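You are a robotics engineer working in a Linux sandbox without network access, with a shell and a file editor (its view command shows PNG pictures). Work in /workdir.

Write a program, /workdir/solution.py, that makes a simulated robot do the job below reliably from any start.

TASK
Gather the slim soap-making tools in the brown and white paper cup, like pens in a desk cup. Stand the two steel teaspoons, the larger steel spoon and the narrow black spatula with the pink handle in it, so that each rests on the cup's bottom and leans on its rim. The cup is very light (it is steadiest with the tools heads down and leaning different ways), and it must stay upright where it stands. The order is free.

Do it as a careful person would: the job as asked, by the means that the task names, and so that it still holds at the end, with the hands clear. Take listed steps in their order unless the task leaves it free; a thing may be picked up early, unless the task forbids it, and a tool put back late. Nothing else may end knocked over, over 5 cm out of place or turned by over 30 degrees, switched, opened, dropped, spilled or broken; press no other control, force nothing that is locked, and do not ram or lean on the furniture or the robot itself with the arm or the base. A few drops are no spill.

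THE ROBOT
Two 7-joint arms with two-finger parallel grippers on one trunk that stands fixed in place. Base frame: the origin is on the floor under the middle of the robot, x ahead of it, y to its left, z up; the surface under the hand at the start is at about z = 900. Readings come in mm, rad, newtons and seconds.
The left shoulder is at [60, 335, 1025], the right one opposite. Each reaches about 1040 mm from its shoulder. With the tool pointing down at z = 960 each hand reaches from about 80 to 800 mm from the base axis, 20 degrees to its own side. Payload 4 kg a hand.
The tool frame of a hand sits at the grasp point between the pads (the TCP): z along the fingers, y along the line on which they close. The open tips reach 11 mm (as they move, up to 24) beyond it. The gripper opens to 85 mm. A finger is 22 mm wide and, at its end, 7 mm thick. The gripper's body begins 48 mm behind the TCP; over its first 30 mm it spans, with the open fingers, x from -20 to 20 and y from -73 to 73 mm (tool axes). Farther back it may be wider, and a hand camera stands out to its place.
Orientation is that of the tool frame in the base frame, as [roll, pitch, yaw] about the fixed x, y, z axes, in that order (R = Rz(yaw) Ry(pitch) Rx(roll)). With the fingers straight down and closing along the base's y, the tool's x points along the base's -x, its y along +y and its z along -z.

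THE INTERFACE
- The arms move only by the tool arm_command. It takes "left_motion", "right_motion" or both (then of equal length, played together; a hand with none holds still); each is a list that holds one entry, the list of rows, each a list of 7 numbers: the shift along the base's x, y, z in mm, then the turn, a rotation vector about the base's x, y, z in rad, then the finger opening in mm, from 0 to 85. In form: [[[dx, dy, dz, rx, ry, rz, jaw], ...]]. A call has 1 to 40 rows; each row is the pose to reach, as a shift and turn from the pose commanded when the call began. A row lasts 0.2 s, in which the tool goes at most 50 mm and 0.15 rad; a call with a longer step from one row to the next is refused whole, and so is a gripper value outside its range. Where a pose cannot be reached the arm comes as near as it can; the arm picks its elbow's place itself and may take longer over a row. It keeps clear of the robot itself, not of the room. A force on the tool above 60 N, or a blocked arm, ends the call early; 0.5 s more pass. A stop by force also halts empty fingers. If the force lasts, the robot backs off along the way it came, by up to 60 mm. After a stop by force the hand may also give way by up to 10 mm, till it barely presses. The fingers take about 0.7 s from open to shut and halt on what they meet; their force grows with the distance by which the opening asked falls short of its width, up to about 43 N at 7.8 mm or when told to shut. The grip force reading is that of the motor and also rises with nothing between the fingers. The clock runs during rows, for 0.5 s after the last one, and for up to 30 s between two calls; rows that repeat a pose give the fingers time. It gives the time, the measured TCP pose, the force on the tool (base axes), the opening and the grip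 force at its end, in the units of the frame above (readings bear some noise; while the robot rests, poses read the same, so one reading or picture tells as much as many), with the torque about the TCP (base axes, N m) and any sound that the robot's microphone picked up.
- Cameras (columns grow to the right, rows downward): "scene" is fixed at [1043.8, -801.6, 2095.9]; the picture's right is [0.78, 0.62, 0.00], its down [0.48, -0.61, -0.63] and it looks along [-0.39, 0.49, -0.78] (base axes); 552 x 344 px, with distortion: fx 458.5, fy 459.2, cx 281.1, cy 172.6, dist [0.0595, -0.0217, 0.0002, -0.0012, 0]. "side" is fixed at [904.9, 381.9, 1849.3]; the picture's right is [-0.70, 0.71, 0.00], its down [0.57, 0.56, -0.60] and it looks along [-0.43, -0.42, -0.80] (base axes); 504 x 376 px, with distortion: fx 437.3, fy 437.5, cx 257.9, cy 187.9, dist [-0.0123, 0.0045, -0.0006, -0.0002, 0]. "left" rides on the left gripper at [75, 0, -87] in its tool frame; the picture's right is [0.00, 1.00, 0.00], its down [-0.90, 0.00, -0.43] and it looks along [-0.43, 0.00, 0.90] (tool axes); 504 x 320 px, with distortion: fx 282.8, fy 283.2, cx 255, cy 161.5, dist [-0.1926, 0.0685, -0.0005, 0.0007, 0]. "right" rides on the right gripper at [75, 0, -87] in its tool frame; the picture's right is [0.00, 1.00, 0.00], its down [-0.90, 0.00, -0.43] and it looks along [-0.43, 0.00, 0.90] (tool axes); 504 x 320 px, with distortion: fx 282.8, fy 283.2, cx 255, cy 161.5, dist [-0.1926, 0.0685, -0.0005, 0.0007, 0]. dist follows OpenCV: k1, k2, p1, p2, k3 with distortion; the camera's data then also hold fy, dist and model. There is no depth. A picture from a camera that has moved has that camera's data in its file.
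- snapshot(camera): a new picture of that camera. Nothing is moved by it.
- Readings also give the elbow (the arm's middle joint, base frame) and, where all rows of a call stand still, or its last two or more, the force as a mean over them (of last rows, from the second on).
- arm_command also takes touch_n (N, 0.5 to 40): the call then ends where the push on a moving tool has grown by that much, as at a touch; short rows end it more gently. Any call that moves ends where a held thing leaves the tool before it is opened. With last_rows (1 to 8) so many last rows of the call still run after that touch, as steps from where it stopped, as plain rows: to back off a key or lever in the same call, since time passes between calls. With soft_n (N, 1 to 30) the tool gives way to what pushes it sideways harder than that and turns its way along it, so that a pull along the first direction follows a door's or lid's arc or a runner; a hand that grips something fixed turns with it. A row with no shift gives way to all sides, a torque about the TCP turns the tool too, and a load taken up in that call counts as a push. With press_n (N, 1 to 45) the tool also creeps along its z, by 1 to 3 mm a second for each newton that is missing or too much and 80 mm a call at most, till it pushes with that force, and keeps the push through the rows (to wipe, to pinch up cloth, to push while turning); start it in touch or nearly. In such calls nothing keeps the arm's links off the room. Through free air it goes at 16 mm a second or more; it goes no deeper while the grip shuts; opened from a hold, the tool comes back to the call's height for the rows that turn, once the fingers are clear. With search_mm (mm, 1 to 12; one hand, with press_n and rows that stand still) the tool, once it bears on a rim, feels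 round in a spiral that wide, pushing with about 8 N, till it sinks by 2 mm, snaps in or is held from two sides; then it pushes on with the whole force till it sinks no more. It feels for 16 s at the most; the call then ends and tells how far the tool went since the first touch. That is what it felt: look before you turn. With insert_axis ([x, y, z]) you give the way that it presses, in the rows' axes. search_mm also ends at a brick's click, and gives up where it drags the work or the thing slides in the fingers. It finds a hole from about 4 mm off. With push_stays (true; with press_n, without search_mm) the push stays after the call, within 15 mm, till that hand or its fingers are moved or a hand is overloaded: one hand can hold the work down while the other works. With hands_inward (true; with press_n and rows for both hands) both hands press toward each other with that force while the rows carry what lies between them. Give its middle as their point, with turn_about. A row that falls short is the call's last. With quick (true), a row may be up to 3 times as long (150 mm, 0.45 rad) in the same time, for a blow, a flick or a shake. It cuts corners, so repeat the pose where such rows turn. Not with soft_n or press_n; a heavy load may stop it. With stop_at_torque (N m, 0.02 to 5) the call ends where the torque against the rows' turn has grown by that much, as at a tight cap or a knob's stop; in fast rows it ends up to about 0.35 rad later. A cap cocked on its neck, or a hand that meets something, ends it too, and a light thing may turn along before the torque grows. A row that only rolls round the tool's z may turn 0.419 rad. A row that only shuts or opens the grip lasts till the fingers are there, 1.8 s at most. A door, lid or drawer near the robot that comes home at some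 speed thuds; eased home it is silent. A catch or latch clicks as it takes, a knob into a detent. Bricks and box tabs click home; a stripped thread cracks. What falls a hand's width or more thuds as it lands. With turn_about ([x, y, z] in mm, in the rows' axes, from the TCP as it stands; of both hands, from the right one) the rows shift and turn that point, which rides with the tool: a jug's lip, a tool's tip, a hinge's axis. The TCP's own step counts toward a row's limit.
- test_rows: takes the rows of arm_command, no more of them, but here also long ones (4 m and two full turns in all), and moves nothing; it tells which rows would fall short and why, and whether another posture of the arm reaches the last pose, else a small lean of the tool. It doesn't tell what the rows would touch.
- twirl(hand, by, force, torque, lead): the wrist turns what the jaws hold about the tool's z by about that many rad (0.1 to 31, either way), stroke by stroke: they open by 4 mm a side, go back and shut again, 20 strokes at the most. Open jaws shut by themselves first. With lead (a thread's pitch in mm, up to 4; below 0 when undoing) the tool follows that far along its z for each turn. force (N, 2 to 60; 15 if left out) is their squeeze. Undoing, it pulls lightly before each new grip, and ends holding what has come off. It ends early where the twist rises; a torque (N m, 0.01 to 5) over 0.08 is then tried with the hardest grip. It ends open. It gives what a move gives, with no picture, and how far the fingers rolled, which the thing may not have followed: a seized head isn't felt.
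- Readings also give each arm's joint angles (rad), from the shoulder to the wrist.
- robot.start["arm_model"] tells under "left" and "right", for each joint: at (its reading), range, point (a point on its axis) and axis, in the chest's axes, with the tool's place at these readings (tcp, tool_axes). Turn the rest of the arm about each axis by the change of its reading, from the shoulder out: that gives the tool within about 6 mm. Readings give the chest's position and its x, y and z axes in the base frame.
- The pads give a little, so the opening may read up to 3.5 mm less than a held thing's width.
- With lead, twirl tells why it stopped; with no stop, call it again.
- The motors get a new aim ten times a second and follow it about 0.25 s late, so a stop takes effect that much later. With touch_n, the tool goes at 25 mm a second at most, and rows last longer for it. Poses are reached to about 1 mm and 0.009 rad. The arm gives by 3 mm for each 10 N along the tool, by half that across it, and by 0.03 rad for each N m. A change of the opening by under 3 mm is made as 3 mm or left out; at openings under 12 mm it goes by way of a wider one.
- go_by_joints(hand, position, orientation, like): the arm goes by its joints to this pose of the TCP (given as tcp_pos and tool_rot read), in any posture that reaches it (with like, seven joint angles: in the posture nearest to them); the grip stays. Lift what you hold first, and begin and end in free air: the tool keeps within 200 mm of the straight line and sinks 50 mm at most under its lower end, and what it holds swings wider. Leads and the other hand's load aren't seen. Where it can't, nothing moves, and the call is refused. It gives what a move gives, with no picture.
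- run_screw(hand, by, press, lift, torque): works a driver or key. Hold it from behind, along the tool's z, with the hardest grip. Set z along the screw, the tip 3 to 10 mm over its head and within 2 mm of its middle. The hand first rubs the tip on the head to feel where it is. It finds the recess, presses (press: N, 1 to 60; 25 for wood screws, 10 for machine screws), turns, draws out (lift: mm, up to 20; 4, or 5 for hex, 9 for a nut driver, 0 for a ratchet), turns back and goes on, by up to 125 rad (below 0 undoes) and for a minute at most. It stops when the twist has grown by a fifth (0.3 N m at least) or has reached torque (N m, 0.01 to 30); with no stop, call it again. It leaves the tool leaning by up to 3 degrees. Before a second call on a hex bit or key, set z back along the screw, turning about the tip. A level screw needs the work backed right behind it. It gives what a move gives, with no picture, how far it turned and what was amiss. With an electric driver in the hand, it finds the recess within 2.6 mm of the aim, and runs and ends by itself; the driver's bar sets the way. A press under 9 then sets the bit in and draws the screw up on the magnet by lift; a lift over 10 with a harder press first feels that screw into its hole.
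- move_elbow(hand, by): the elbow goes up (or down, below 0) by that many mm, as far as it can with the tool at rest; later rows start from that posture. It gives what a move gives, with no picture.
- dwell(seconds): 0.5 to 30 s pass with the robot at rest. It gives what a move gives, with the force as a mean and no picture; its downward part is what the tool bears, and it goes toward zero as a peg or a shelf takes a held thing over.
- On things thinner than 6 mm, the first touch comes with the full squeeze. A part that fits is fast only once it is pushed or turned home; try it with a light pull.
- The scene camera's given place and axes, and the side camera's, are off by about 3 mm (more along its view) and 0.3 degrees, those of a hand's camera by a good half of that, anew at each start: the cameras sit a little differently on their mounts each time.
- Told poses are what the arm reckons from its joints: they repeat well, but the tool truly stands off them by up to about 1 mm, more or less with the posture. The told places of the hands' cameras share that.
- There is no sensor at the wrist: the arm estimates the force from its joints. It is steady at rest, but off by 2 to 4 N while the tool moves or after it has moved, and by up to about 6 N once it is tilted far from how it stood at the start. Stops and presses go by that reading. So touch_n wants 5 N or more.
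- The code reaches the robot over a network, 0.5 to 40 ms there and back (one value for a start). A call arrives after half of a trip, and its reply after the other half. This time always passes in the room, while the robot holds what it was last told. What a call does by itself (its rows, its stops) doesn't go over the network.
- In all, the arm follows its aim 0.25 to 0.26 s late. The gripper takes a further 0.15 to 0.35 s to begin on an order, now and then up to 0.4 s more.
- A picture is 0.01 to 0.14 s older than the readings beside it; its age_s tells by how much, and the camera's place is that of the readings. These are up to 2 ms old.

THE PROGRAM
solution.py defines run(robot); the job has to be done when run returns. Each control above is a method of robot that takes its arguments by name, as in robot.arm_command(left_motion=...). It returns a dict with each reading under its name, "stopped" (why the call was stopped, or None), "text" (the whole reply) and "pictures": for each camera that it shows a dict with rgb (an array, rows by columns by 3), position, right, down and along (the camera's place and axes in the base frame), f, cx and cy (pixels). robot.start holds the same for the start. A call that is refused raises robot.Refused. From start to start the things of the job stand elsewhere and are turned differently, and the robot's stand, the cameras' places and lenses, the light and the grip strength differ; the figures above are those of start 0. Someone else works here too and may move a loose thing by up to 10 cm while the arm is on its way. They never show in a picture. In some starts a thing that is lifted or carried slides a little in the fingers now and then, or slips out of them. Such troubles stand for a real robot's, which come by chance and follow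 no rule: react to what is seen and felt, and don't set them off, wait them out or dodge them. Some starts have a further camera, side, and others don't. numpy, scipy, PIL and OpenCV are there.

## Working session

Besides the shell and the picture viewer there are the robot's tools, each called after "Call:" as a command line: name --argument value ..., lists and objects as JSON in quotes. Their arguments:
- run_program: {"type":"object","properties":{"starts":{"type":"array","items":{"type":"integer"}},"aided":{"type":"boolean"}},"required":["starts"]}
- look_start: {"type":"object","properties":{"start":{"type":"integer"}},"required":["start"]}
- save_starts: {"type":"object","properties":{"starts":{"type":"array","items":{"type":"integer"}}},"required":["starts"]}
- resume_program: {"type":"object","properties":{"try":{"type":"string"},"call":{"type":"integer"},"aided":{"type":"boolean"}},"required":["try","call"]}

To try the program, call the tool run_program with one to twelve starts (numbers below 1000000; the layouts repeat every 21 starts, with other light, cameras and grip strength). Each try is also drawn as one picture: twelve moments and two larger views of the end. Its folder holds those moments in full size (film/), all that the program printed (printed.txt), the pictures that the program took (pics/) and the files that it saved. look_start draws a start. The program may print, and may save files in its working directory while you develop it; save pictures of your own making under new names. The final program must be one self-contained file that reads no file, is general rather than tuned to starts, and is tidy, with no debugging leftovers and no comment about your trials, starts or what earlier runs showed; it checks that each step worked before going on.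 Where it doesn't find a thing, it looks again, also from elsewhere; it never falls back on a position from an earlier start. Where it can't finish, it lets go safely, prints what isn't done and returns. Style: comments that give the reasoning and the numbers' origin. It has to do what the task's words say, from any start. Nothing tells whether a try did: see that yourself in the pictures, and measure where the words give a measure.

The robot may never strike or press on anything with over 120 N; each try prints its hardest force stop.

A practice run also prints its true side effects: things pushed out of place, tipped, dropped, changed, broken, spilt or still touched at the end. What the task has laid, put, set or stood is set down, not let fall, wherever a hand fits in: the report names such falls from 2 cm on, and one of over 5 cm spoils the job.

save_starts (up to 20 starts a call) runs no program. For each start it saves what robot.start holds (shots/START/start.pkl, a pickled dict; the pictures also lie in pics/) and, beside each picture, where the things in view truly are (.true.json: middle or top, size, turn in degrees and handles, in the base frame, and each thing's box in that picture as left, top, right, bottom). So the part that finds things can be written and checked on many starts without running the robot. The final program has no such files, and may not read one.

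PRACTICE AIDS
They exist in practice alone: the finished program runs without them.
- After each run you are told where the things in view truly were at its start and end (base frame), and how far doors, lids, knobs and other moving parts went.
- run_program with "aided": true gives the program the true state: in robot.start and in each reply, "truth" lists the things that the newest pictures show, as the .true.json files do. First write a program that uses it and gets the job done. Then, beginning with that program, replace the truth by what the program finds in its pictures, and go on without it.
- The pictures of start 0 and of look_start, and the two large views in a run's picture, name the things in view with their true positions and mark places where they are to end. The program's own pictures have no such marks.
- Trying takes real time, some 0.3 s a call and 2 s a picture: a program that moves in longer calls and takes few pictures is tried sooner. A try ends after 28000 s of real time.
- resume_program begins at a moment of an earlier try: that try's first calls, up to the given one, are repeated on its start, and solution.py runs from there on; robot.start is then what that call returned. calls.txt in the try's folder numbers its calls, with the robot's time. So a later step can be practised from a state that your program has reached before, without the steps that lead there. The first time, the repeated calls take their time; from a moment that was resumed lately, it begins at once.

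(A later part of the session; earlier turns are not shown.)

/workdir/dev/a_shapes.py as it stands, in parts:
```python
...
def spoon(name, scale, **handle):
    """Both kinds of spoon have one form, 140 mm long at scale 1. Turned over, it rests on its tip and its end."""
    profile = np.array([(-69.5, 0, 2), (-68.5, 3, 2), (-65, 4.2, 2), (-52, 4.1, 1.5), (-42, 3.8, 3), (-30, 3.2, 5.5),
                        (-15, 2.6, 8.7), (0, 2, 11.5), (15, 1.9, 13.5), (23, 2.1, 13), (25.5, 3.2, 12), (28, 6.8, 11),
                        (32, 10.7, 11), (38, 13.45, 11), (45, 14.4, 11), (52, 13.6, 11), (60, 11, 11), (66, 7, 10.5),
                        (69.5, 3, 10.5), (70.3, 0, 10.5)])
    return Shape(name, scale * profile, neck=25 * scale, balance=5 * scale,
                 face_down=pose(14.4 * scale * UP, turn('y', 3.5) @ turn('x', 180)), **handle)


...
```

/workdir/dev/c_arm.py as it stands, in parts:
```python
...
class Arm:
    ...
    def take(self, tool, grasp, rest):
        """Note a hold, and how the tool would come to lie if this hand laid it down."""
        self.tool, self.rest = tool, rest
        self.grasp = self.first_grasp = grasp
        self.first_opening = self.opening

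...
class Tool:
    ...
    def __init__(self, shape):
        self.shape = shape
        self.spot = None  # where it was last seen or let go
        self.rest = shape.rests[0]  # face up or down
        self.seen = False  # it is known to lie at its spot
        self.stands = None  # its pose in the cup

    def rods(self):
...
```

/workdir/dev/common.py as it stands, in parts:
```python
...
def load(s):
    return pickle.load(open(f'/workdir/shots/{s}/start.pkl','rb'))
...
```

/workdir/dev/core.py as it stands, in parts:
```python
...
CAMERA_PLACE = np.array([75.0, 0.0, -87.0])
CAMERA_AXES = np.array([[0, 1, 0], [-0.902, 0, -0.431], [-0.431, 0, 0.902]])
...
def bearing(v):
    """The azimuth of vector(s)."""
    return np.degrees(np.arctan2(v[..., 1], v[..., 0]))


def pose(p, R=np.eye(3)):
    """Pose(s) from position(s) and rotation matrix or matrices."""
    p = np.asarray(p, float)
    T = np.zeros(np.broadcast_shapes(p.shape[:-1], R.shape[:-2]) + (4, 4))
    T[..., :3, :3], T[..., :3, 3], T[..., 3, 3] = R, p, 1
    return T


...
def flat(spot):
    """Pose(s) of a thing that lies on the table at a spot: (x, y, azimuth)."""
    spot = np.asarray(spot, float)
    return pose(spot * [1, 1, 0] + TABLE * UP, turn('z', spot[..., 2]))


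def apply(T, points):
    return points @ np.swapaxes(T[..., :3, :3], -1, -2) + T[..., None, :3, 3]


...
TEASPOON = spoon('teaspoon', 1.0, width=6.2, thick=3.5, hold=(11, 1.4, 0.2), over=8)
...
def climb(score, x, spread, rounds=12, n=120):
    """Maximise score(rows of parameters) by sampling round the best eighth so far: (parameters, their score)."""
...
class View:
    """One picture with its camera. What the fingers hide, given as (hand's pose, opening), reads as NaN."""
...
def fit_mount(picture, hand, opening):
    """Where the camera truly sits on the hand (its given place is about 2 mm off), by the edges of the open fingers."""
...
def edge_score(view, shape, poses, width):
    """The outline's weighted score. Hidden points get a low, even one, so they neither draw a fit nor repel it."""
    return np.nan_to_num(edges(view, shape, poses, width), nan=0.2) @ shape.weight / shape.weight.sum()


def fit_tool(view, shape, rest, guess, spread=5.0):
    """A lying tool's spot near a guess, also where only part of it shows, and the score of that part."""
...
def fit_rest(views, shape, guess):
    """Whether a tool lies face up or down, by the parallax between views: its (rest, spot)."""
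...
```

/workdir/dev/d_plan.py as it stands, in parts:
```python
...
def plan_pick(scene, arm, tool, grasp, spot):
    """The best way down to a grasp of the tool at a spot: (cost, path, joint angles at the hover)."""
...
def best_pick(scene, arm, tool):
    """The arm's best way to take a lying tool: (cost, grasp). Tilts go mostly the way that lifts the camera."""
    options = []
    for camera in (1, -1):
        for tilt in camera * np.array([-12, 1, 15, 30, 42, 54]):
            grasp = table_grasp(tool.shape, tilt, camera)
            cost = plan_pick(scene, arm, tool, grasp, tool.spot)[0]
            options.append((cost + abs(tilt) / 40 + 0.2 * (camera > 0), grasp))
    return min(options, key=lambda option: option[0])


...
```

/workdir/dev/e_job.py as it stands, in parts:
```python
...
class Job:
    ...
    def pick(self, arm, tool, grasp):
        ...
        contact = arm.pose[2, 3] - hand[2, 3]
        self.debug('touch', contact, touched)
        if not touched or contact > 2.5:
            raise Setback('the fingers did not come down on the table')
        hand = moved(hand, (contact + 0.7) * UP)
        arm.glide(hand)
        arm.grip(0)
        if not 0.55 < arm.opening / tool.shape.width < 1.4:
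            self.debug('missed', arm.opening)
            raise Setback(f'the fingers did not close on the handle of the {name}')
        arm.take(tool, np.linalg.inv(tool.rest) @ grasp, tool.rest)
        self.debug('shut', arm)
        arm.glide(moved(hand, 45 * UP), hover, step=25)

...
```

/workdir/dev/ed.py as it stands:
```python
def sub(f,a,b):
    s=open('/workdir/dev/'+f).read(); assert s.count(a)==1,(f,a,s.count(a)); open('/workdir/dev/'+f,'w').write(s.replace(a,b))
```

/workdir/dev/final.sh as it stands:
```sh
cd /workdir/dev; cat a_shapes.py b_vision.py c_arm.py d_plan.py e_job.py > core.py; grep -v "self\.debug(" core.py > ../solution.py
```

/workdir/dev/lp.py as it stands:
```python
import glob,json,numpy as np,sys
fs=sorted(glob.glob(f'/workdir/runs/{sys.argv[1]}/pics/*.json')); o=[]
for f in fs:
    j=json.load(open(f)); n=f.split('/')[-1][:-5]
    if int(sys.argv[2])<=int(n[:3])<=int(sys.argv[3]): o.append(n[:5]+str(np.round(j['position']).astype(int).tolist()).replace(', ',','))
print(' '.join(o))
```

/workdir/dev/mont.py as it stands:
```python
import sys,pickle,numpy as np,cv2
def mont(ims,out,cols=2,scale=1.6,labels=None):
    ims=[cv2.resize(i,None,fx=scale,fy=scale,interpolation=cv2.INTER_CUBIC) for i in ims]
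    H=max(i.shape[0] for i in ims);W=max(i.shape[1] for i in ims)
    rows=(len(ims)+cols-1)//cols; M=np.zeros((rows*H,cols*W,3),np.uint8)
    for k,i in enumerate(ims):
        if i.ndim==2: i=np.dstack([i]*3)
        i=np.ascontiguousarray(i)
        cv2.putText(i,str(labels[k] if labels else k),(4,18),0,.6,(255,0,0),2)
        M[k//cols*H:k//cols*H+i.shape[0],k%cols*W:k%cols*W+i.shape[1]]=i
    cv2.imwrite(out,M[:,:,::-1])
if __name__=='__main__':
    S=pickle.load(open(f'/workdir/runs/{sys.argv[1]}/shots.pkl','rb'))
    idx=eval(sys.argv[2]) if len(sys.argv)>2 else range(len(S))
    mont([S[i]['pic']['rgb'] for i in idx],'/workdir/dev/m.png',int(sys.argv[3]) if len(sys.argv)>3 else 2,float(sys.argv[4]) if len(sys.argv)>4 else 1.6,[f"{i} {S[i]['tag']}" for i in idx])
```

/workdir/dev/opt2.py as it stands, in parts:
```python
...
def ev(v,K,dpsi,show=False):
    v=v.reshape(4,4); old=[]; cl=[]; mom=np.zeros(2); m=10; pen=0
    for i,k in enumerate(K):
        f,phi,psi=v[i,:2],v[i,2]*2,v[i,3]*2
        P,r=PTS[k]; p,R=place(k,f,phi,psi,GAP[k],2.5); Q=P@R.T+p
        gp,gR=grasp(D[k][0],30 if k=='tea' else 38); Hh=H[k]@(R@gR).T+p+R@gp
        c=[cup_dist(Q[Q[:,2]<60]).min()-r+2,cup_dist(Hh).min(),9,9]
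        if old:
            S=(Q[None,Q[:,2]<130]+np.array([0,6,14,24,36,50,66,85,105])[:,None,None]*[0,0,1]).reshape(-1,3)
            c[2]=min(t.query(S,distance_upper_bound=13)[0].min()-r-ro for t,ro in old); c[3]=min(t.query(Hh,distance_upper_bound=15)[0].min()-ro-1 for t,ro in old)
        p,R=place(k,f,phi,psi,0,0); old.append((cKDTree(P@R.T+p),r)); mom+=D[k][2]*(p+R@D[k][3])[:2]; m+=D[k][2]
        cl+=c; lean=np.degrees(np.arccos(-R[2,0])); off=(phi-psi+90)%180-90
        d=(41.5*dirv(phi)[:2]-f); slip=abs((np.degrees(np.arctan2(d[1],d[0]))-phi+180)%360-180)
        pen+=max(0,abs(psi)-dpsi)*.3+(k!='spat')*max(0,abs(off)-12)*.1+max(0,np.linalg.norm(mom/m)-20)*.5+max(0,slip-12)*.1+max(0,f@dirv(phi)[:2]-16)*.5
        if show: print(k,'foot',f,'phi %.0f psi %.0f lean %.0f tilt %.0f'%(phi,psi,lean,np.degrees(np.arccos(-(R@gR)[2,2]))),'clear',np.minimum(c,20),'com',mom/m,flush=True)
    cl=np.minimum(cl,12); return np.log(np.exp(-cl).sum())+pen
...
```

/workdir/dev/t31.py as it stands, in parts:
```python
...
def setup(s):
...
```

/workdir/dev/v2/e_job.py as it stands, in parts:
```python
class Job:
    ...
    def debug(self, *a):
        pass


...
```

Call:
run_program --starts '[145,146,147,148,149,150,151,152,153,162,163,166]'

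```text
start 145: the program ran to its end; ended at 434 s after 215 calls; force stops 0; side effects: none; picture: runs/034_start145/film.png
truly, at the start (base frame, mm): mica spoon middle [683.0, 173.0, 907.0], turned 173.0 degrees; used cup top [882.0, -30.0, 905.0], turned -167.0 degrees; teaspoon middle [459.0, 246.0, 907.0], turned 175.0 degrees; spoon middle [590.0, -200.0, 909.0], turned -138.0 degrees; silicone spatula middle [518.0, -35.0, 904.0], turned 171.0 degrees; used paper cup middle [882.0, -30.0, 956.0], turned -167.0 degrees
truly, at the end (base frame, mm): mica spoon middle [878.0, -56.0, 972.0], turned 104.0 degrees; used cup top [882.0, -30.0, 905.0], turned -167.0 degrees; teaspoon middle [901.0, -52.0, 974.0], turned 162.0 degrees; spoon middle [897.0, 4.0, 996.0], turned -117.0 degrees; silicone spatula middle [848.0, -19.0, 1017.0], turned 166.0 degrees; used paper cup middle [882.0, -30.0, 956.0], turned -167.0 degrees; nozzle cap middle [704.0, -582.0, 1061.0], turned -70.0 degrees; titanium dioxide bottle middle [704.0, -582.0, 975.0], turned -70.0 degrees
truly, parts that move: digital scale tare button slides from 0 (shut) to 2 (open) mm: -0 at the start, -0 to -0 on the way, -0 at the end; timer dial turns from 0 (shut) to 355 (open) degrees: 0 at the start, 0 to 0 on the way, 0 at the end

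start 146: the program ran to its end; ended at 439 s after 212 calls; force stops 0; side effects: none; picture: runs/034_start146/film.png
truly, at the start (base frame, mm): mica spoon middle [504.0, 433.0, 907.0], turned -170.0 degrees; used cup top [614.0, -17.0, 905.0], turned -1.0 degrees; teaspoon middle [525.0, 311.0, 907.0], turned -152.0 degrees; spoon middle [397.0, -76.0, 909.0], turned 124.0 degrees; silicone spatula middle [480.0, -316.0, 904.0], turned -129.0 degrees; used paper cup middle [614.0, -17.0, 956.0], turned -1.0 degrees
truly, at the end (base frame, mm): mica spoon middle [615.0, -43.0, 972.0], turned 113.0 degrees; used cup top [616.0, -18.0, 905.0], turned -1.0 degrees; teaspoon middle [632.0, -43.0, 974.0], turned 138.0 degrees; spoon middle [635.0, 14.0, 996.0], turned -133.0 degrees; silicone spatula middle [582.0, -3.0, 1019.0], turned 165.0 degrees; used paper cup middle [616.0, -18.0, 956.0], turned -1.0 degrees; nozzle cap middle [654.0, -532.0, 1061.0], turned -70.0 degrees; titanium dioxide bottle middle [654.0, -532.0, 975.0], turned -70.0 degrees
truly, parts that move: digital scale tare button slides from 0 (shut) to 2 (open) mm: -0 at the start, -0 to -0 on the way, -0 at the end; timer dial turns from 0 (shut) to 355 (open) degrees: 0 at the start, 0 to 0 on the way, 0 at the end

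start 147: the program ran to its end; ended at 433 s after 227 calls; force stops 0; side effects: none; picture: runs/034_start147/film.png
truly, at the start (base frame, mm): mica spoon middle [499.0, 267.0, 907.0], turned 177.0 degrees; used cup top [483.0, 6.0, 905.0], turned 163.0 degrees; teaspoon middle [585.0, 158.0, 907.0], turned 9.0 degrees; spoon middle [559.0, -403.0, 909.0], turned 58.0 degrees; silicone spatula middle [848.0, -112.0, 904.0], turned 54.0 degrees; used paper cup middle [483.0, 6.0, 956.0], turned 163.0 degrees
truly, at the end (base frame, mm): mica spoon middle [496.0, -21.0, 974.0], turned 137.0 degrees; used cup top [483.0, 6.0, 905.0], turned 163.0 degrees; teaspoon middle [477.0, -19.0, 972.0], turned 99.0 degrees; spoon middle [505.0, 35.0, 996.0], turned -139.0 degrees; silicone spatula middle [454.0, 24.0, 1016.0], turned 153.0 degrees; used paper cup middle [483.0, 6.0, 956.0], turned 163.0 degrees; nozzle cap middle [704.0, -632.0, 1061.0], turned -70.0 degrees; titanium dioxide bottle middle [704.0, -632.0, 975.0], turned -70.0 degrees; digital scale tare button middle [694.0, 380.0, 919.0], slid to -0.0 (shut 0.0, open 2.0)
truly, parts that move: digital scale tare button slides from 0 (shut) to 2 (open) mm: -0 at the start, -0 to -0 on the way, -0 at the end; timer dial turns from 0 (shut) to 355 (open) degrees: 0 at the start, 0 to 0 on the way, 0 at the end
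the larger spoon slipped out of the fingers

start 148: the program ran to its end; ended at 434 s after 210 calls; force stops 0; side effects: none; picture: runs/034_start148/film.png
truly, at the start (base frame, mm): mica spoon middle [517.0, 379.0, 907.0], turned -85.0 degrees; used cup top [646.0, 147.0, 905.0], turned -11.0 degrees; teaspoon middle [417.0, 54.0, 907.0], turned 20.0 degrees; spoon middle [633.0, -13.0, 909.0], turned 31.0 degrees; silicone spatula middle [885.0, -26.0, 904.0], turned -13.0 degrees; used paper cup middle [646.0, 147.0, 956.0], turned -11.0 degrees; digital scale tare button middle [644.0, 430.0, 919.0], slid to -0.0 (shut 0.0, open 2.0)
truly, at the end (base frame, mm): mica spoon middle [674.0, 142.0, 973.0], turned -161.0 degrees; teaspoon middle [659.0, 125.0, 972.0], turned 146.0 degrees; spoon middle [641.0, 183.0, 996.0], turned -91.0 degrees; silicone spatula middle [612.0, 136.0, 1018.0], turned -156.0 degrees; used paper cup middle [646.0, 147.0, 956.0], turned -11.0 degrees; nozzle cap middle [654.0, -582.0, 1061.0], turned -70.0 degrees; titanium dioxide bottle middle [654.0, -582.0, 975.0], turned -70.0 degrees; digital scale tare button middle [644.0, 430.0, 919.0], slid to -0.0 (shut 0.0, open 2.0)
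truly, parts that move: digital scale tare button slides from 0 (shut) to 2 (open) mm: -0 at the start, -0 to -0 on the way, -0 at the end; timer dial turns from 0 (shut) to 355 (open) degrees: 0 at the start, 0 to 0 on the way, 0 at the end

start 149: the program ran to its end; ended at 575 s after 302 calls; force stops 0; side effects: none; picture: runs/034_start149/film.png
truly, at the start (base frame, mm): mica spoon middle [490.0, 205.0, 907.0], turned -56.0 degrees; used cup top [751.0, 51.0, 905.0], turned 125.0 degrees; teaspoon middle [538.0, -66.0, 907.0], turned 138.0 degrees; spoon middle [516.0, -242.0, 909.0], turned 99.0 degrees; silicone spatula middle [683.0, -237.0, 904.0], turned 153.0 degrees; used paper cup middle [751.0, 51.0, 956.0], turned 125.0 degrees
truly, at the end (base frame, mm): mica spoon middle [756.0, 28.0, 972.0], turned 97.0 degrees; teaspoon middle [771.0, 34.0, 973.0], turned 93.0 degrees; spoon middle [752.0, 91.0, 996.0], turned -103.0 degrees; silicone spatula middle [716.0, 49.0, 1017.0], turned -166.0 degrees; used paper cup middle [751.0, 54.0, 956.0], turned 123.0 degrees; nozzle cap middle [704.0, -632.0, 1061.0], turned -70.0 degrees; titanium dioxide bottle middle [704.0, -632.0, 975.0], turned -70.0 degrees
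truly, parts that move: digital scale tare button slides from 0 (shut) to 2 (open) mm: -0 at the start, -0 to -0 on the way, -0 at the end; timer dial turns from 0 (shut) to 355 (open) degrees: 0 at the start, 0 to 0 on the way, 0 at the end
the teaspoon is no longer where it was
the teaspoon has turned on edge in the fingers
the larger spoon slipped out of the fingers
the larger spoon slipped out of the fingers

start 150: the program ran to its end; ended at 432 s after 212 calls; force stops 0; side effects: none; picture: runs/034_start150/film.png
truly, at the start (base frame, mm): mica spoon middle [669.0, -6.0, 907.0], turned -7.0 degrees; used cup top [886.0, 0.0, 905.0], turned -123.0 degrees; teaspoon middle [629.0, 86.0, 907.0], turned -16.0 degrees; spoon middle [606.0, -186.0, 909.0], turned -173.0 degrees; silicone spatula middle [610.0, -323.0, 904.0], turned 149.0 degrees; used paper cup middle [886.0, 0.0, 956.0], turned -123.0 degrees
truly, at the end (base frame, mm): mica spoon middle [890.0, -24.0, 972.0], turned 127.0 degrees; teaspoon middle [912.0, -14.0, 973.0], turned -171.0 degrees; spoon middle [898.0, 36.0, 996.0], turned -117.0 degrees; silicone spatula middle [853.0, 8.0, 1016.0], turned 173.0 degrees; used paper cup middle [887.0, 1.0, 956.0], turned -123.0 degrees; nozzle cap middle [754.0, -582.0, 1061.0], turned -70.0 degrees
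truly, parts that move: digital scale tare button slides from 0 (shut) to 2 (open) mm: -0 at the start, -0 to -0 on the way, -0 at the end; timer dial turns from 0 (shut) to 355 (open) degrees: 0 at the start, 0 to 0 on the way, 0 at the end

start 151: the program ran to its end; ended at 639 s after 370 calls; force stops 0; side effects: none; picture: runs/034_start151/film.png
truly, at the start (base frame, mm): mica spoon middle [559.0, 190.0, 907.0], turned 153.0 degrees; used cup top [745.0, -60.0, 905.0], turned 106.0 degrees; teaspoon middle [511.0, -87.0, 907.0], turned 89.0 degrees; spoon middle [623.0, -424.0, 909.0], turned -124.0 degrees; silicone spatula middle [751.0, -234.0, 904.0], turned 16.0 degrees; used paper cup middle [745.0, -60.0, 956.0], turned 106.0 degrees
truly, at the end (base frame, mm): mica spoon middle [755.0, -87.0, 974.0], turned 128.0 degrees; teaspoon middle [736.0, -83.0, 972.0], turned 97.0 degrees; spoon middle [772.0, -34.0, 996.0], turned -148.0 degrees; silicone spatula middle [719.0, -36.0, 1017.0], turned 145.0 degrees; used paper cup middle [746.0, -59.0, 956.0], turned 105.0 degrees; nozzle cap middle [754.0, -632.0, 1061.0], turned -70.0 degrees
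truly, parts that move: digital scale tare button slides from 0 (shut) to 2 (open) mm: -0 at the start, -0 to -0 on the way, -0 at the end; timer dial turns from 0 (shut) to 355 (open) degrees: 0 at the start, 0 to 0 on the way, 0 at the end
the teaspoon slipped out of the fingers
the teaspoon slipped out of the fingers
the teaspoon slipped out of the fingers
the fingers did not close on the handle of the teaspoon
the teaspoon slipped out of the fingers
the teaspoon slipped out of the fingers
the larger spoon slipped out of the fingers

start 152: the program ran to its end; ended at 633 s after 343 calls; force stops 0; side effects: none; picture: runs/034_start152/film.png
truly, at the start (base frame, mm): mica spoon middle [519.0, 142.0, 907.0], turned -33.0 degrees; teaspoon middle [558.0, 23.0, 907.0], turned -162.0 degrees; spoon middle [544.0, -281.0, 909.0], turned 179.0 degrees; silicone spatula middle [813.0, -139.0, 904.0], turned 30.0 degrees; used paper cup middle [597.0, -102.0, 956.0], turned 135.0 degrees
truly, at the end (base frame, mm): mica spoon middle [611.0, -127.0, 973.0], turned 142.0 degrees; teaspoon middle [586.0, -122.0, 972.0], turned 64.0 degrees; spoon middle [619.0, -72.0, 996.0], turned -138.0 degrees; silicone spatula middle [566.0, -83.0, 1018.0], turned 154.0 degrees; used paper cup middle [597.0, -101.0, 956.0], turned 136.0 degrees; nozzle cap middle [654.0, -632.0, 1061.0], turned -70.0 degrees; titanium dioxide bottle middle [654.0, -632.0, 975.0], turned -70.0 degrees; digital scale tare button middle [644.0, 380.0, 919.0], slid to -0.0 (shut 0.0, open 2.0)
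truly, parts that move: digital scale tare button slides from 0 (shut) to 2 (open) mm: -0 at the start, -0 to -0 on the way, -0 at the end; timer dial turns from 0 (shut) to 355 (open) degrees: 0 at the start, 0 to 0 on the way, 0 at the end
the teaspoon slipped out of the fingers
the teaspoon slipped out of the fingers
the teaspoon slipped out of the fingers
the teaspoon has turned on edge in the fingers
the larger spoon slipped out of the fingers

start 153: the program ran to its end; ended at 486 s after 241 calls; force stops 0; side effects: none; picture: runs/034_start153/film.png
truly, at the start (base frame, mm): mica spoon middle [742.0, 211.0, 907.0], turned -2.0 degrees; used cup top [619.0, 70.0, 905.0], turned 85.0 degrees; teaspoon middle [553.0, 265.0, 907.0], turned 69.0 degrees; spoon middle [431.0, 50.0, 909.0], turned -135.0 degrees; silicone spatula middle [706.0, -147.0, 904.0], turned 174.0 degrees; used paper cup middle [619.0, 70.0, 956.0], turned 85.0 degrees
truly, at the end (base frame, mm): mica spoon middle [608.0, 46.0, 973.0], turned 86.0 degrees; used cup top [619.0, 71.0, 905.0], turned 85.0 degrees; teaspoon middle [627.0, 42.0, 973.0], turned 123.0 degrees; spoon middle [648.0, 94.0, 996.0], turned -152.0 degrees; silicone spatula middle [593.0, 95.0, 1019.0], turned 144.0 degrees; used paper cup middle [619.0, 71.0, 956.0], turned 85.0 degrees; nozzle cap middle [704.0, -532.0, 1061.0], turned -70.0 degrees; titanium dioxide bottle middle [704.0, -532.0, 975.0], turned -70.0 degrees
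truly, parts that move: digital scale tare button slides from 0 (shut) to 2 (open) mm: -0 at the start, -0 to -0 on the way, -0 at the end; timer dial turns from 0 (shut) to 355 (open) degrees: 0 at the start, 0 to 0 on the way, 0 at the end
the teaspoon slipped out of the fingers

start 162: the program ran to its end; ended at 468 s after 242 calls; force stops 0; side effects: none; picture: runs/034_start162/film.png
truly, at the start (base frame, mm): mica spoon middle [663.0, 96.0, 907.0], turned 115.0 degrees; used cup top [869.0, -118.0, 905.0], turned -112.0 degrees; teaspoon middle [409.0, 124.0, 907.0], turned -159.0 degrees; spoon middle [434.0, -398.0, 909.0], turned 120.0 degrees; silicone spatula middle [568.0, -345.0, 904.0], turned -101.0 degrees; used paper cup middle [869.0, -118.0, 956.0], turned -112.0 degrees
truly, at the end (base frame, mm): mica spoon middle [866.0, -144.0, 972.0], turned 108.0 degrees; used cup top [868.0, -118.0, 905.0], turned -111.0 degrees; teaspoon middle [884.0, -144.0, 974.0], turned 124.0 degrees; spoon middle [884.0, -85.0, 996.0], turned -127.0 degrees; silicone spatula middle [836.0, -104.0, 1016.0], turned 163.0 degrees; used paper cup middle [868.0, -118.0, 956.0], turned -111.0 degrees; nozzle cap middle [654.0, -632.0, 1061.0], turned -70.0 degrees; titanium dioxide bottle middle [654.0, -632.0, 975.0], turned -70.0 degrees
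truly, parts that move: digital scale tare button slides from 0 (shut) to 2 (open) mm: -0 at the start, -0 to -0 on the way, -0 at the end; timer dial turns from 0 (shut) to 355 (open) degrees: 0 at the start, 0 to 0 on the way, 0 at the end
the teaspoon slipped out of the fingers

start 163: the program ran to its end; ended at 756 s after 444 calls; force stops 0; side effects: none; picture: runs/034_start163/film.png
truly, at the start (base frame, mm): mica spoon middle [578.0, 242.0, 907.0], turned 149.0 degrees; used cup top [867.0, 15.0, 905.0], turned 107.0 degrees; teaspoon middle [427.0, 202.0, 907.0], turned -32.0 degrees; spoon middle [649.0, -260.0, 909.0], turned -7.0 degrees; silicone spatula middle [723.0, -115.0, 904.0], turned -1.0 degrees; used paper cup middle [867.0, 15.0, 956.0], turned 107.0 degrees
truly, at the end (base frame, mm): mica spoon middle [867.0, -9.0, 972.0], turned 71.0 degrees; teaspoon middle [882.0, -10.0, 974.0], turned 105.0 degrees; spoon middle [880.0, 51.0, 996.0], turned -119.0 degrees; silicone spatula middle [833.0, 21.0, 1017.0], turned 174.0 degrees; used paper cup middle [868.0, 16.0, 956.0], turned 106.0 degrees; nozzle cap middle [704.0, -582.0, 1061.0], turned -70.0 degrees; titanium dioxide bottle middle [704.0, -582.0, 975.0], turned -70.0 degrees; digital scale tare button middle [694.0, 430.0, 919.0], slid to -0.0 (shut 0.0, open 2.0)
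truly, parts that move: digital scale tare button slides from 0 (shut) to 2 (open) mm: -0 at the start, -0 to -0 on the way, -0 at the end; timer dial turns from 0 (shut) to 355 (open) degrees: 0 at the start, 0 to 0 on the way, 0 at the end
the teaspoon slipped out of the fingers
the fingers did not close on the handle of the teaspoon
the fingers did not close on the handle of the teaspoon
the fingers did not close on the handle of the teaspoon
the fingers did not close on the handle of the teaspoon
the larger spoon slipped out of the fingers
the larger spoon slipped out of the fingers
the larger spoon slipped out of the fingers

start 166: the program ran to its end; ended at 439 s after 212 calls; force stops 0; side effects: none; picture: runs/034_start166/film.png
truly, at the start (base frame, mm): mica spoon middle [683.0, 173.0, 907.0], turned 173.0 degrees; used cup top [882.0, -30.0, 905.0], turned -167.0 degrees; teaspoon middle [459.0, 246.0, 907.0], turned 176.0 degrees; spoon middle [590.0, -200.0, 909.0], turned -138.0 degrees; silicone spatula middle [518.0, -34.0, 904.0], turned 171.0 degrees; used paper cup middle [882.0, -30.0, 956.0], turned -167.0 degrees
truly, at the end (base frame, mm): mica spoon middle [879.0, -57.0, 973.0], turned 106.0 degrees; teaspoon middle [902.0, -52.0, 974.0], turned 164.0 degrees; spoon middle [898.0, 3.0, 996.0], turned -127.0 degrees; silicone spatula middle [848.0, -20.0, 1017.0], turned 165.0 degrees; used paper cup middle [882.0, -30.0, 956.0], turned -167.0 degrees; nozzle cap middle [704.0, -582.0, 1061.0], turned -70.0 degrees; titanium dioxide bottle middle [704.0, -582.0, 975.0], turned -70.0 degrees
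truly, parts that move: digital scale tare button slides from 0 (shut) to 2 (open) mm: -0 at the start, -0 to -0 on the way, -0 at the end; timer dial turns from 0 (shut) to 355 (open) degrees: 0 at the start, 0 to 0 on the way, 0 at the end
```

```bash
cd /workdir/dev; cat > t55.py <<'EOF'
import glob,cv2,numpy as np
fs=sorted(glob.glob('/workdir/runs/03[34]_start*/film.png'),key=lambda f:int(f.split('start')[1].split('/')[0])); ims=[]
for f in fs:
    d=f[:-4]; im=cv2.imread(sorted(glob.glob(d+'/*.png'))[-1]); im=cv2.resize(im,(330,206),interpolation=cv2.INTER_AREA)
    cv2.putText(im,f.split('start')[1].split('/')[0],(4,18),0,.6,(0,0,255),2); ims.append(im)
cv2.imwrite('m.png',np.vstack([np.hstack(ims[k:k+4]) for k in range(0,24,4)]))
EOF
python3 t55.py; cat ../runs/03[34]_start*/printed.txt | sort | uniq -c; grep -l slipped ../runs/03[34]_start*/printed.txt | wc -l; python3 lp.py 034_start163 0 260 | fold -w 230; cat mp.py
```

```text
      5 the fingers did not close on the handle of the teaspoon
      1 the larger spoon is no longer where it was
     10 the larger spoon slipped out of the fingers
      1 the teaspoon has moved
      2 the teaspoon has turned on edge in the fingers
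      4 the teaspoon is no longer where it was
     15 the teaspoon slipped out of the fingers
11
000_l[359,155,1226] 000_r[263,-166,1305] 000_s[961,-343,1758] 000_s[722,502,1758] 005_l[412,394,1329] 008_l[612,415,1328] 010_l[739,391,1314] 012_l[751,160,1315] 015_l[614,135,1330] 017_l[417,149,1328] 023_r[412,-395,1329] 025_r[6
11,-415,1329] 027_r[737,-392,1317] 030_r[751,-160,1316] 032_r[614,-134,1329] 034_r[415,-149,1330] 037_s[961,-343,1758] 038_s[722,502,1758] 043_l[637,208,1058] 045_l[637,208,1058] 047_l[602,149,1112] 050_l[635,208,1021] 052_l[636,2
08,1020] 054_l[636,208,1020] 066_l[517,87,1299] 071_l[684,-30,1075] 073_l[684,-30,1075] 075_l[719,30,1130] 077_l[687,-31,1036] 080_l[687,-31,1036] 092_r[617,-28,1299] 098_l[493,163,1059] 100_l[494,162,1059] 102_l[455,102,1113] 104
_l[494,162,1019] 107_l[494,162,1019] 118_l[543,252,972] 133_l[681,113,1179] 136_l[681,113,1179] 144_l[681,113,1179] 150_l[682,-43,1075] 152_l[682,-43,1076] 154_l[714,21,1130] 156_l[680,-44,1036] 158_l[680,-44,1036] 171_r[611,-42,1
299] 176_l[675,-56,1076] 178_l[675,-56,1076] 180_l[708,4,1130] 183_l[673,-58,1035] 185_l[673,-58,1036] 187_l[673,-58,1036] 198_r[605,-55,1299] 203_l[676,-54,1076] 205_l[676,-54,1076] 207_l[676,-54,1076] 209_l[707,8,1130] 211_l[675
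,-57,1036] 214_l[674,-57,1036] 224_r[605,-56,1299] 229_r[615,-45,1087] 231_r[615,-45,1087] 233_r[586,-109,1141] 235_r[615,-44,1047] 237_r[615,-44,1048] 239_r[615,-44,1048] 254_r[501,-22,1299] 259_l[399,148,1300]
import sys,glob,numpy as np
from mont import mont
from PIL import Image
N=[a.split(':') for a in sys.argv[3:]]
mont([np.array(Image.open(glob.glob(f'/workdir/runs/{r}/pics/{n}*.png')[0]).convert('RGB'))[:320,:504] for r,n in N],'m.png',int(sys.argv[1]),float(sys.argv[2]),[r[-3:]+':'+n for r,n in N])
```

View /workdir/dev/m.png

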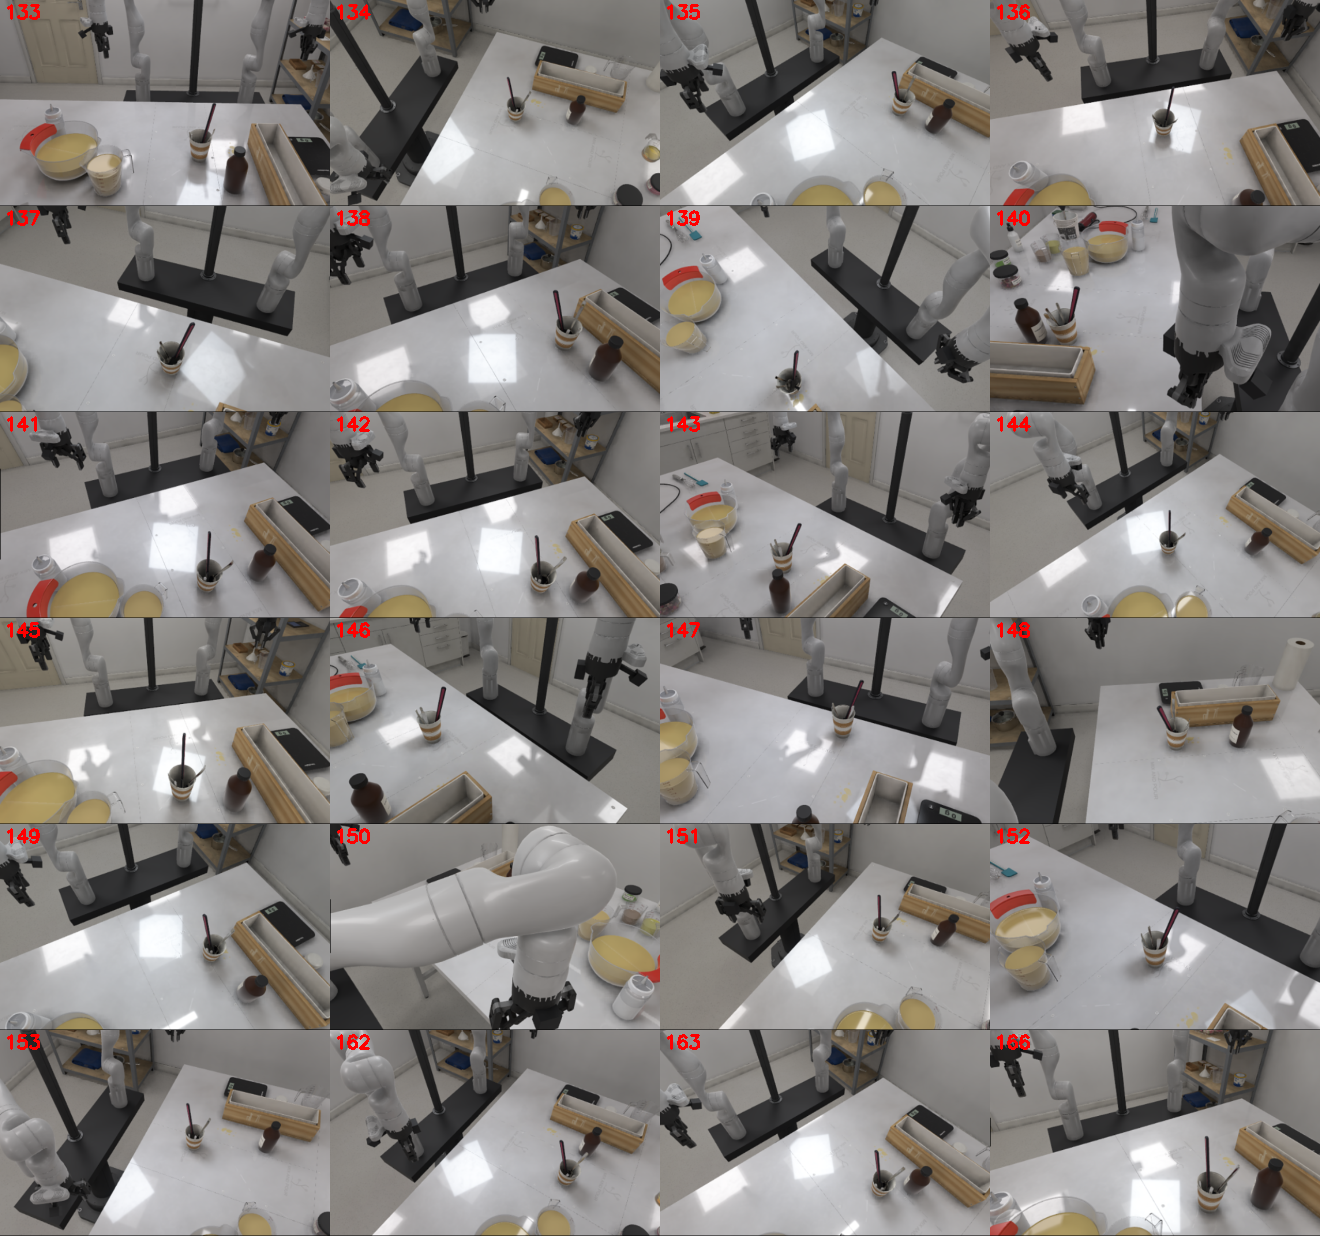

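```bash
cd /workdir/dev; R=034_start163; python3 mp.py 3 0.87 $R:066 $R:073 $R:080 $R:092 $R:152 $R:158 $R:171 $R:178 $R:187 $R:214 $R:231 $R:239; sed -n 52,72p ../runs/$R/calls.txt | tr '\n' ';'
```

```text
52 100.0 s go_by_joints;53 101.7 s arm_command;54 101.8 s snapshot;55 105.7 s go_by_joints;56 105.7 s test_rows;57 107.3 s arm_command;58 107.3 s snapshot;59 108.2 s arm_command;60 108.2 s snapshot;61 109.5 s arm_command;62 109.5 s snapshot;63 112.7 s arm_command;64 112.8 s snapshot;65 113.6 s arm_command;66 113.6 s snapshot;67 116.5 s arm_command;68 117.2 s arm_command;69 118.5 s arm_command;70 120.0 s arm_command;71 120.9 s arm_command;72 120.9 s test_rows;
```

View /workdir/dev/m.png

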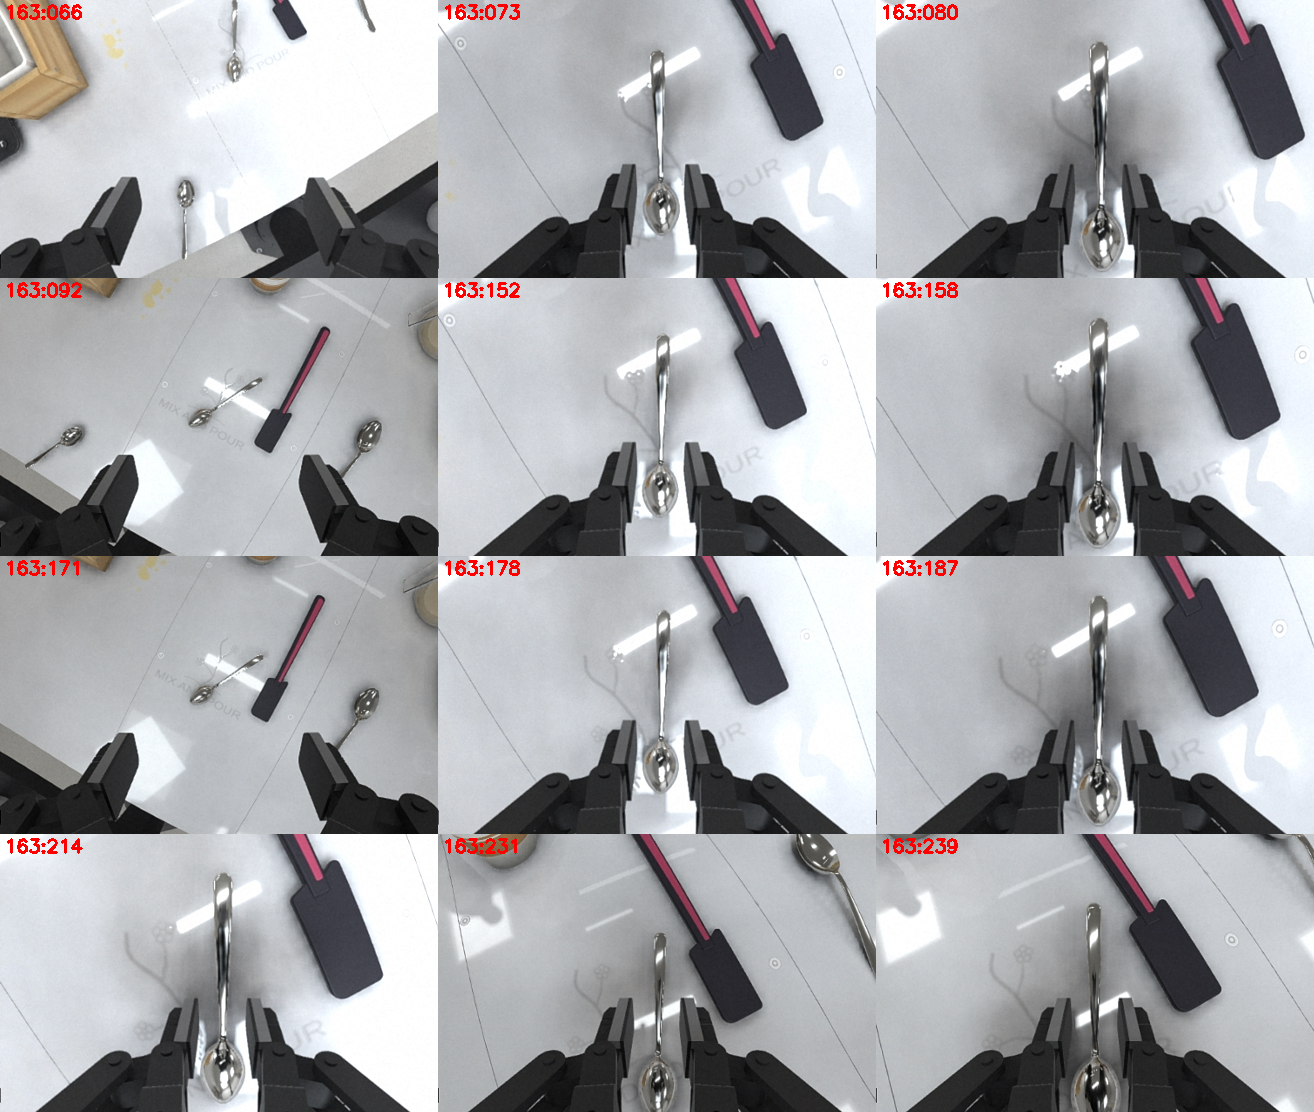

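```bash
cd /workdir/dev; cat pics.py; cat > t56.py <<'EOF'
from data import *
import json,sys
from PIL import Image
def get(run,n,opening=26):
    f=glob.glob(f'/workdir/runs/{run}/pics/{n:03d}_*.json')[0]; j=json.load(open(f)); j['rgb']=np.array(Image.open(f[:-4]+'png').convert('RGB'))
    for k in('f','fy','cx','cy','dist'): assert k in j,(k,j.keys())
    A=np.array([j['right'],j['down'],j['along']]); R=A.T@CAMERA_AXES; R=Rot.from_matrix(R).as_matrix(); H=pose(np.array(j['position'])-R@CAMERA_PLACE,R)
    return j,H,f.split('_')[-1][:-5]
run='034_start163'; mounts={}
for side in('left','right'):
    f=f'/workdir/runs/{run}/pics/000_{side}.json'; j=json.load(open(f)); j['rgb']=np.array(Image.open(f[:-4]+'png').convert('RGB'))
    A=np.array([j['right'],j['down'],j['along']]); R=Rot.from_matrix(A.T@CAMERA_AXES).as_matrix(); mounts[side]=fit_mount(j,pose(np.array(j['position'])-R@CAMERA_PLACE,R),85)
def V(n):
    j,H,side=get(run,n); return View(j,H,mounts[side],[(H,26)]),H
for a,b,c in((45,47,54),(73,75,80),(152,154,158),(178,180,187),(207,209,214),(231,233,239)):
    (va,Ha),(vb,Hb),(vc,Hc)=V(a),V(b),V(c)
    az=bearing(-Hc[:3,0]); g=np.r_[(Hc@[0,0,24,1])[:2],az]
    g=fit_tool(va,TEASPOON,np.eye(4),g,7.0)[0]
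    sc=[]
    for rest in TEASPOON.rests:
        f=lambda s: sum(edge_score(v,TEASPOON,flat(s)@rest,1.5) for v in(vb,va))
        s,q=climb(f,fit_tool(va,TEASPOON,rest,g)[0],[2,2,1],10,96); sc.append(round(q,3))
    rest,spot=fit_rest([vb,va],TEASPOON,g)
    rel=np.linalg.inv(flat(spot))@Hc
    print(a,'up/down',sc,'down' if rest[2,2]<0 else 'up',spot,'tilt %.0f'%np.degrees(np.arcsin(rel[0,2])),'pad corners',apply(rel,np.array([[11,0,24],[-11,0,24.]])).round(1).tolist())
EOF
python3 t56.py; grep -h -B8 missed ../runs/0[12]*/log.txt ../runs/03*/log.txt | grep -E "fill|rest|touch|missed" | cut -c1-110 | tail -30; echo; for f in ../runs/02[1-7]*/log.txt ../runs/03*/log.txt; do awk '/ fill /{f=$0} / rest down/{d=1} / rest up/{d=0} / shut | missed /{if(d) print FILENAME, f, "=>", $2,$3,$4,$5}' $f; done | cut -c9-150
```

```text
# views from the pictures that a plain run saved
from data import *
import json; from PIL import Image
def pic(run,n):
    j=json.load(open(f'/workdir/runs/{run}/pics/{n}.json')); j['rgb']=np.array(Image.open(f'/workdir/runs/{run}/pics/{n}.png').convert('RGB')); return j
def hand(j):
    R=Rot.from_matrix(np.array([j['right'],j['down'],j['along']]).T@CAMERA_AXES).as_matrix(); return pose(j['position']-R@CAMERA_PLACE,R)
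_m={}
def pview(run,n,opening=26):
    j=pic(run,n); c=n[4:]
    if c not in('left','right'): return View(j)
    if (run,c) not in _m: k=pic(run,'000_'+c); _m[run,c]=fit_mount(k,hand(k),85.1)
    H=hand(j); v=View(j,H,_m[run,c],[(H,opening)]); v.hand=H; return v
45 up/down [1.11, 0.862] up [577.7  243.27 149.44] tilt -1 pad corners [[-5.4, -0.2, 8.1], [16.6, -0.3, 7.7]]
73 up/down [0.788, 0.926] down [649.37  -9.71 151.09] tilt -15 pad corners [[-10.0, -0.9, 11.9], [11.3, -1.2, 6.2]]
152 up/down [0.75, 0.92] down [642.29 -23.05 151.17] tilt -15 pad corners [[-9.9, -0.1, 12.2], [11.4, -0.0, 6.5]]
178 up/down [0.772, 0.947] down [636.26 -36.93 150.15] tilt -15 pad corners [[-9.5, -0.3, 12.5], [11.8, -0.4, 6.8]]
207 up/down [0.732, 0.97] down [636.78 -36.74 151.98] tilt -15 pad corners [[-9.0, -0.1, 12.4], [12.2, -0.1, 6.8]]
231 up/down [0.716, 0.824] down [629.05 -52.   153.01] tilt -42 pad corners [[-10.0, 0.5, 22.4], [6.4, 0.6, 7.7]]
 156.7 fill teaspoon 0.22 right 26 else 0.15 0.07 #32
 172.1 touch -1.29 True #37
 174.2 missed 2.7 #37
 183.5 fill teaspoon 0.56 right 26 else 0.15 0.29 #39
 193.9 touch -1.09 True #44
 196.3 missed 2.7 #44
 104.4 fill teaspoon 0.43 right 32 else 0.06 0.05 #19
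 120.1 touch 2.12 True #24
 122.5 missed 0.0 #24
 268.3 fill teaspoon 0.21 right 26 else 0.15 0.06 #50
 283.6 touch -0.19 True #54
 286.0 missed 2.8 #54
 501.8 touch -1.19 True #120
 504.0 missed 5.6 #120
 315.9 touch -0.09 True #57
 346.7 setback the fingers missed the handle of the spatula #59
 317.0 rest down true 150 err [-0.6  0. ] #64
 323.2 touch -0.69 True #66
 325.4 missed 0.0 #66
 228.8 rest up true 150 err [ 0.1 -1.1] #35
 237.1 touch -0.69 True #39
 239.6 missed 0.0 #39

024_start26/log.txt  131.6 fill teaspoon 0.2 0.32 left tilt -1 cam -1 False #24 => shut left open 6.1
024_start26/log.txt  451.6 fill larger spoon 0.1 0.23 right tilt -1 cam -1 False #70 => shut right open 6.8
024_start29/log.txt  223.3 fill teaspoon 0.22 0.09 left tilt -1 cam -1 False #33 => shut left open 5.9
024_start29/log.txt  495.7 fill larger spoon 0.09 0.12 right tilt -1 cam -1 False #68 => shut right open 6.9
024_start31/log.txt  297.8 fill teaspoon 0.22 0.41 left tilt -1 cam -1 False #56 => missed 0.0 #66 
024_start31/log.txt  329.0 fill teaspoon 0.19 0.48 left tilt -1 cam -1 False #66 => shut left open 6.1
024_start31/log.txt  464.3 fill teaspoon 0.58 0.46 left tilt -1 cam -1 False #91 => shut left open 6.4
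024_start31/log.txt  557.1 fill teaspoon 1.22 0.21 left tilt -42 cam -1 False #104 => shut left open 5.8
024_start38/log.txt  243.1 fill teaspoon 0.1 0.38 left tilt -1 cam -1 False #39 => shut left open 6.1
024_start38/log.txt  326.0 fill teaspoon 0.24 0.08 left tilt -1 cam -1 False #52 => shut left open 6.1
024_start38/log.txt  494.3 fill larger spoon 0.08 0.19 right tilt -1 cam -1 False #74 => shut right open 6.8
030_start120/log.txt  511.1 fill larger spoon 0.06 0.76 right tilt -1 cam -1 False #90 => shut right open 7.6
030_start120/log.txt  586.7 fill larger spoon 0.11 0.95 right tilt -1 cam -1 False #99 => shut right open 7.1
030_start15/log.txt  327.2 fill larger spoon 0.34 0.73 right tilt -1 cam -1 False #56 => shut right open 7.5
032_start121/log.txt  274.6 fill teaspoon 6.22 0.11 left tilt -54 cam -1 False #46 => shut left open 5.2
032_start121/log.txt  322.5 fill teaspoon 0.33 0.08 left tilt -1 cam -1 False #53 => shut left open 6.0
032_start121/log.txt  353.2 fill teaspoon 0.2 0.09 left tilt -1 cam -1 False #60 => shut left open 6.0
```

```bash
cd /workdir/dev; cp ../solution.py final_034.py; cat > p4.py <<'EOF'
from ed import sub
sub('a_shapes.py','it rests on its tip and its end.','it rests on its tip and its neck.')
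sub('c_arm.py','''        self.stands = None  # its pose in the cup
''','''        self.missed = []  # the grasps that have failed to take it since it came to lie
        self.stands = None  # its pose in the cup
''')
sub('d_plan.py','''            cost = plan_pick(scene, arm, tool, grasp, tool.spot)[0]
''','''            cost = plan_pick(scene, arm, tool, grasp, tool.spot)[0]
            cost += sum(np.allclose(grasp, missed) for missed in tool.missed)  # what has missed tends to miss again
''')
sub('e_job.py','''            self.debug('missed', arm.opening)
''','''            self.debug('missed', arm.opening)
            tool.missed.append(grasp)
''')
sub('e_job.py','''        arm.take(tool, np.linalg.inv(tool.rest) @ grasp, tool.rest)
''','''        tool.missed.clear()
        arm.take(tool, np.linalg.inv(tool.rest) @ grasp, tool.rest)
''')
EOF
python3 p4.py; sh final.sh; cat > t57.py <<'EOF'
# the grasps chosen one after another if each missed, for the spoon as it lay
import t31
from t31 import *
job,m=setup(121); sc=job.scene; t=sc.tools[0]; t.spot=np.array([642.,-23,151]); sc.tools[1].seen=False
for k in range(4):
    c,g=best_pick(sc,job.arms[0],t); print('cost %.2f tilt %.0f cam %.0f'%(c,np.degrees(np.arcsin(g[0,2])),np.sign(g[0,0]))); t.missed.append(g)
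EOF
cp -r ../shots/16 ../shots/121 2>/dev/null; python3 t57.py; rm -r ../shots/121; cd ..; diff dev/final_034.py solution.py; md5sum solution.py; awk 'length>120' solution.py | wc -l; grep -c debug solution.py
```

```text
cost 0.49 tilt -15 cam -1
cost 0.87 tilt -30 cam -1
cost 1.20 tilt -12 cam 1
cost 1.26 tilt -42 cam -1
191c191
<     """Both kinds of spoon have one form, 140 mm long at scale 1. Turned over, it rests on its tip and its end."""
---
>     """Both kinds of spoon have one form, 140 mm long at scale 1. Turned over, it rests on its tip and its neck."""
738a739
>         self.missed = []  # the grasps that have failed to take it since it came to lie
915a917
>             cost += sum(np.allclose(grasp, missed) for missed in tool.missed)  # what has missed tends to miss again
1320a1323
>             tool.missed.append(grasp)
1321a1325
>         tool.missed.clear()
b727df25b8065dc9d5798e31a1283f2d  solution.py
0
0
```

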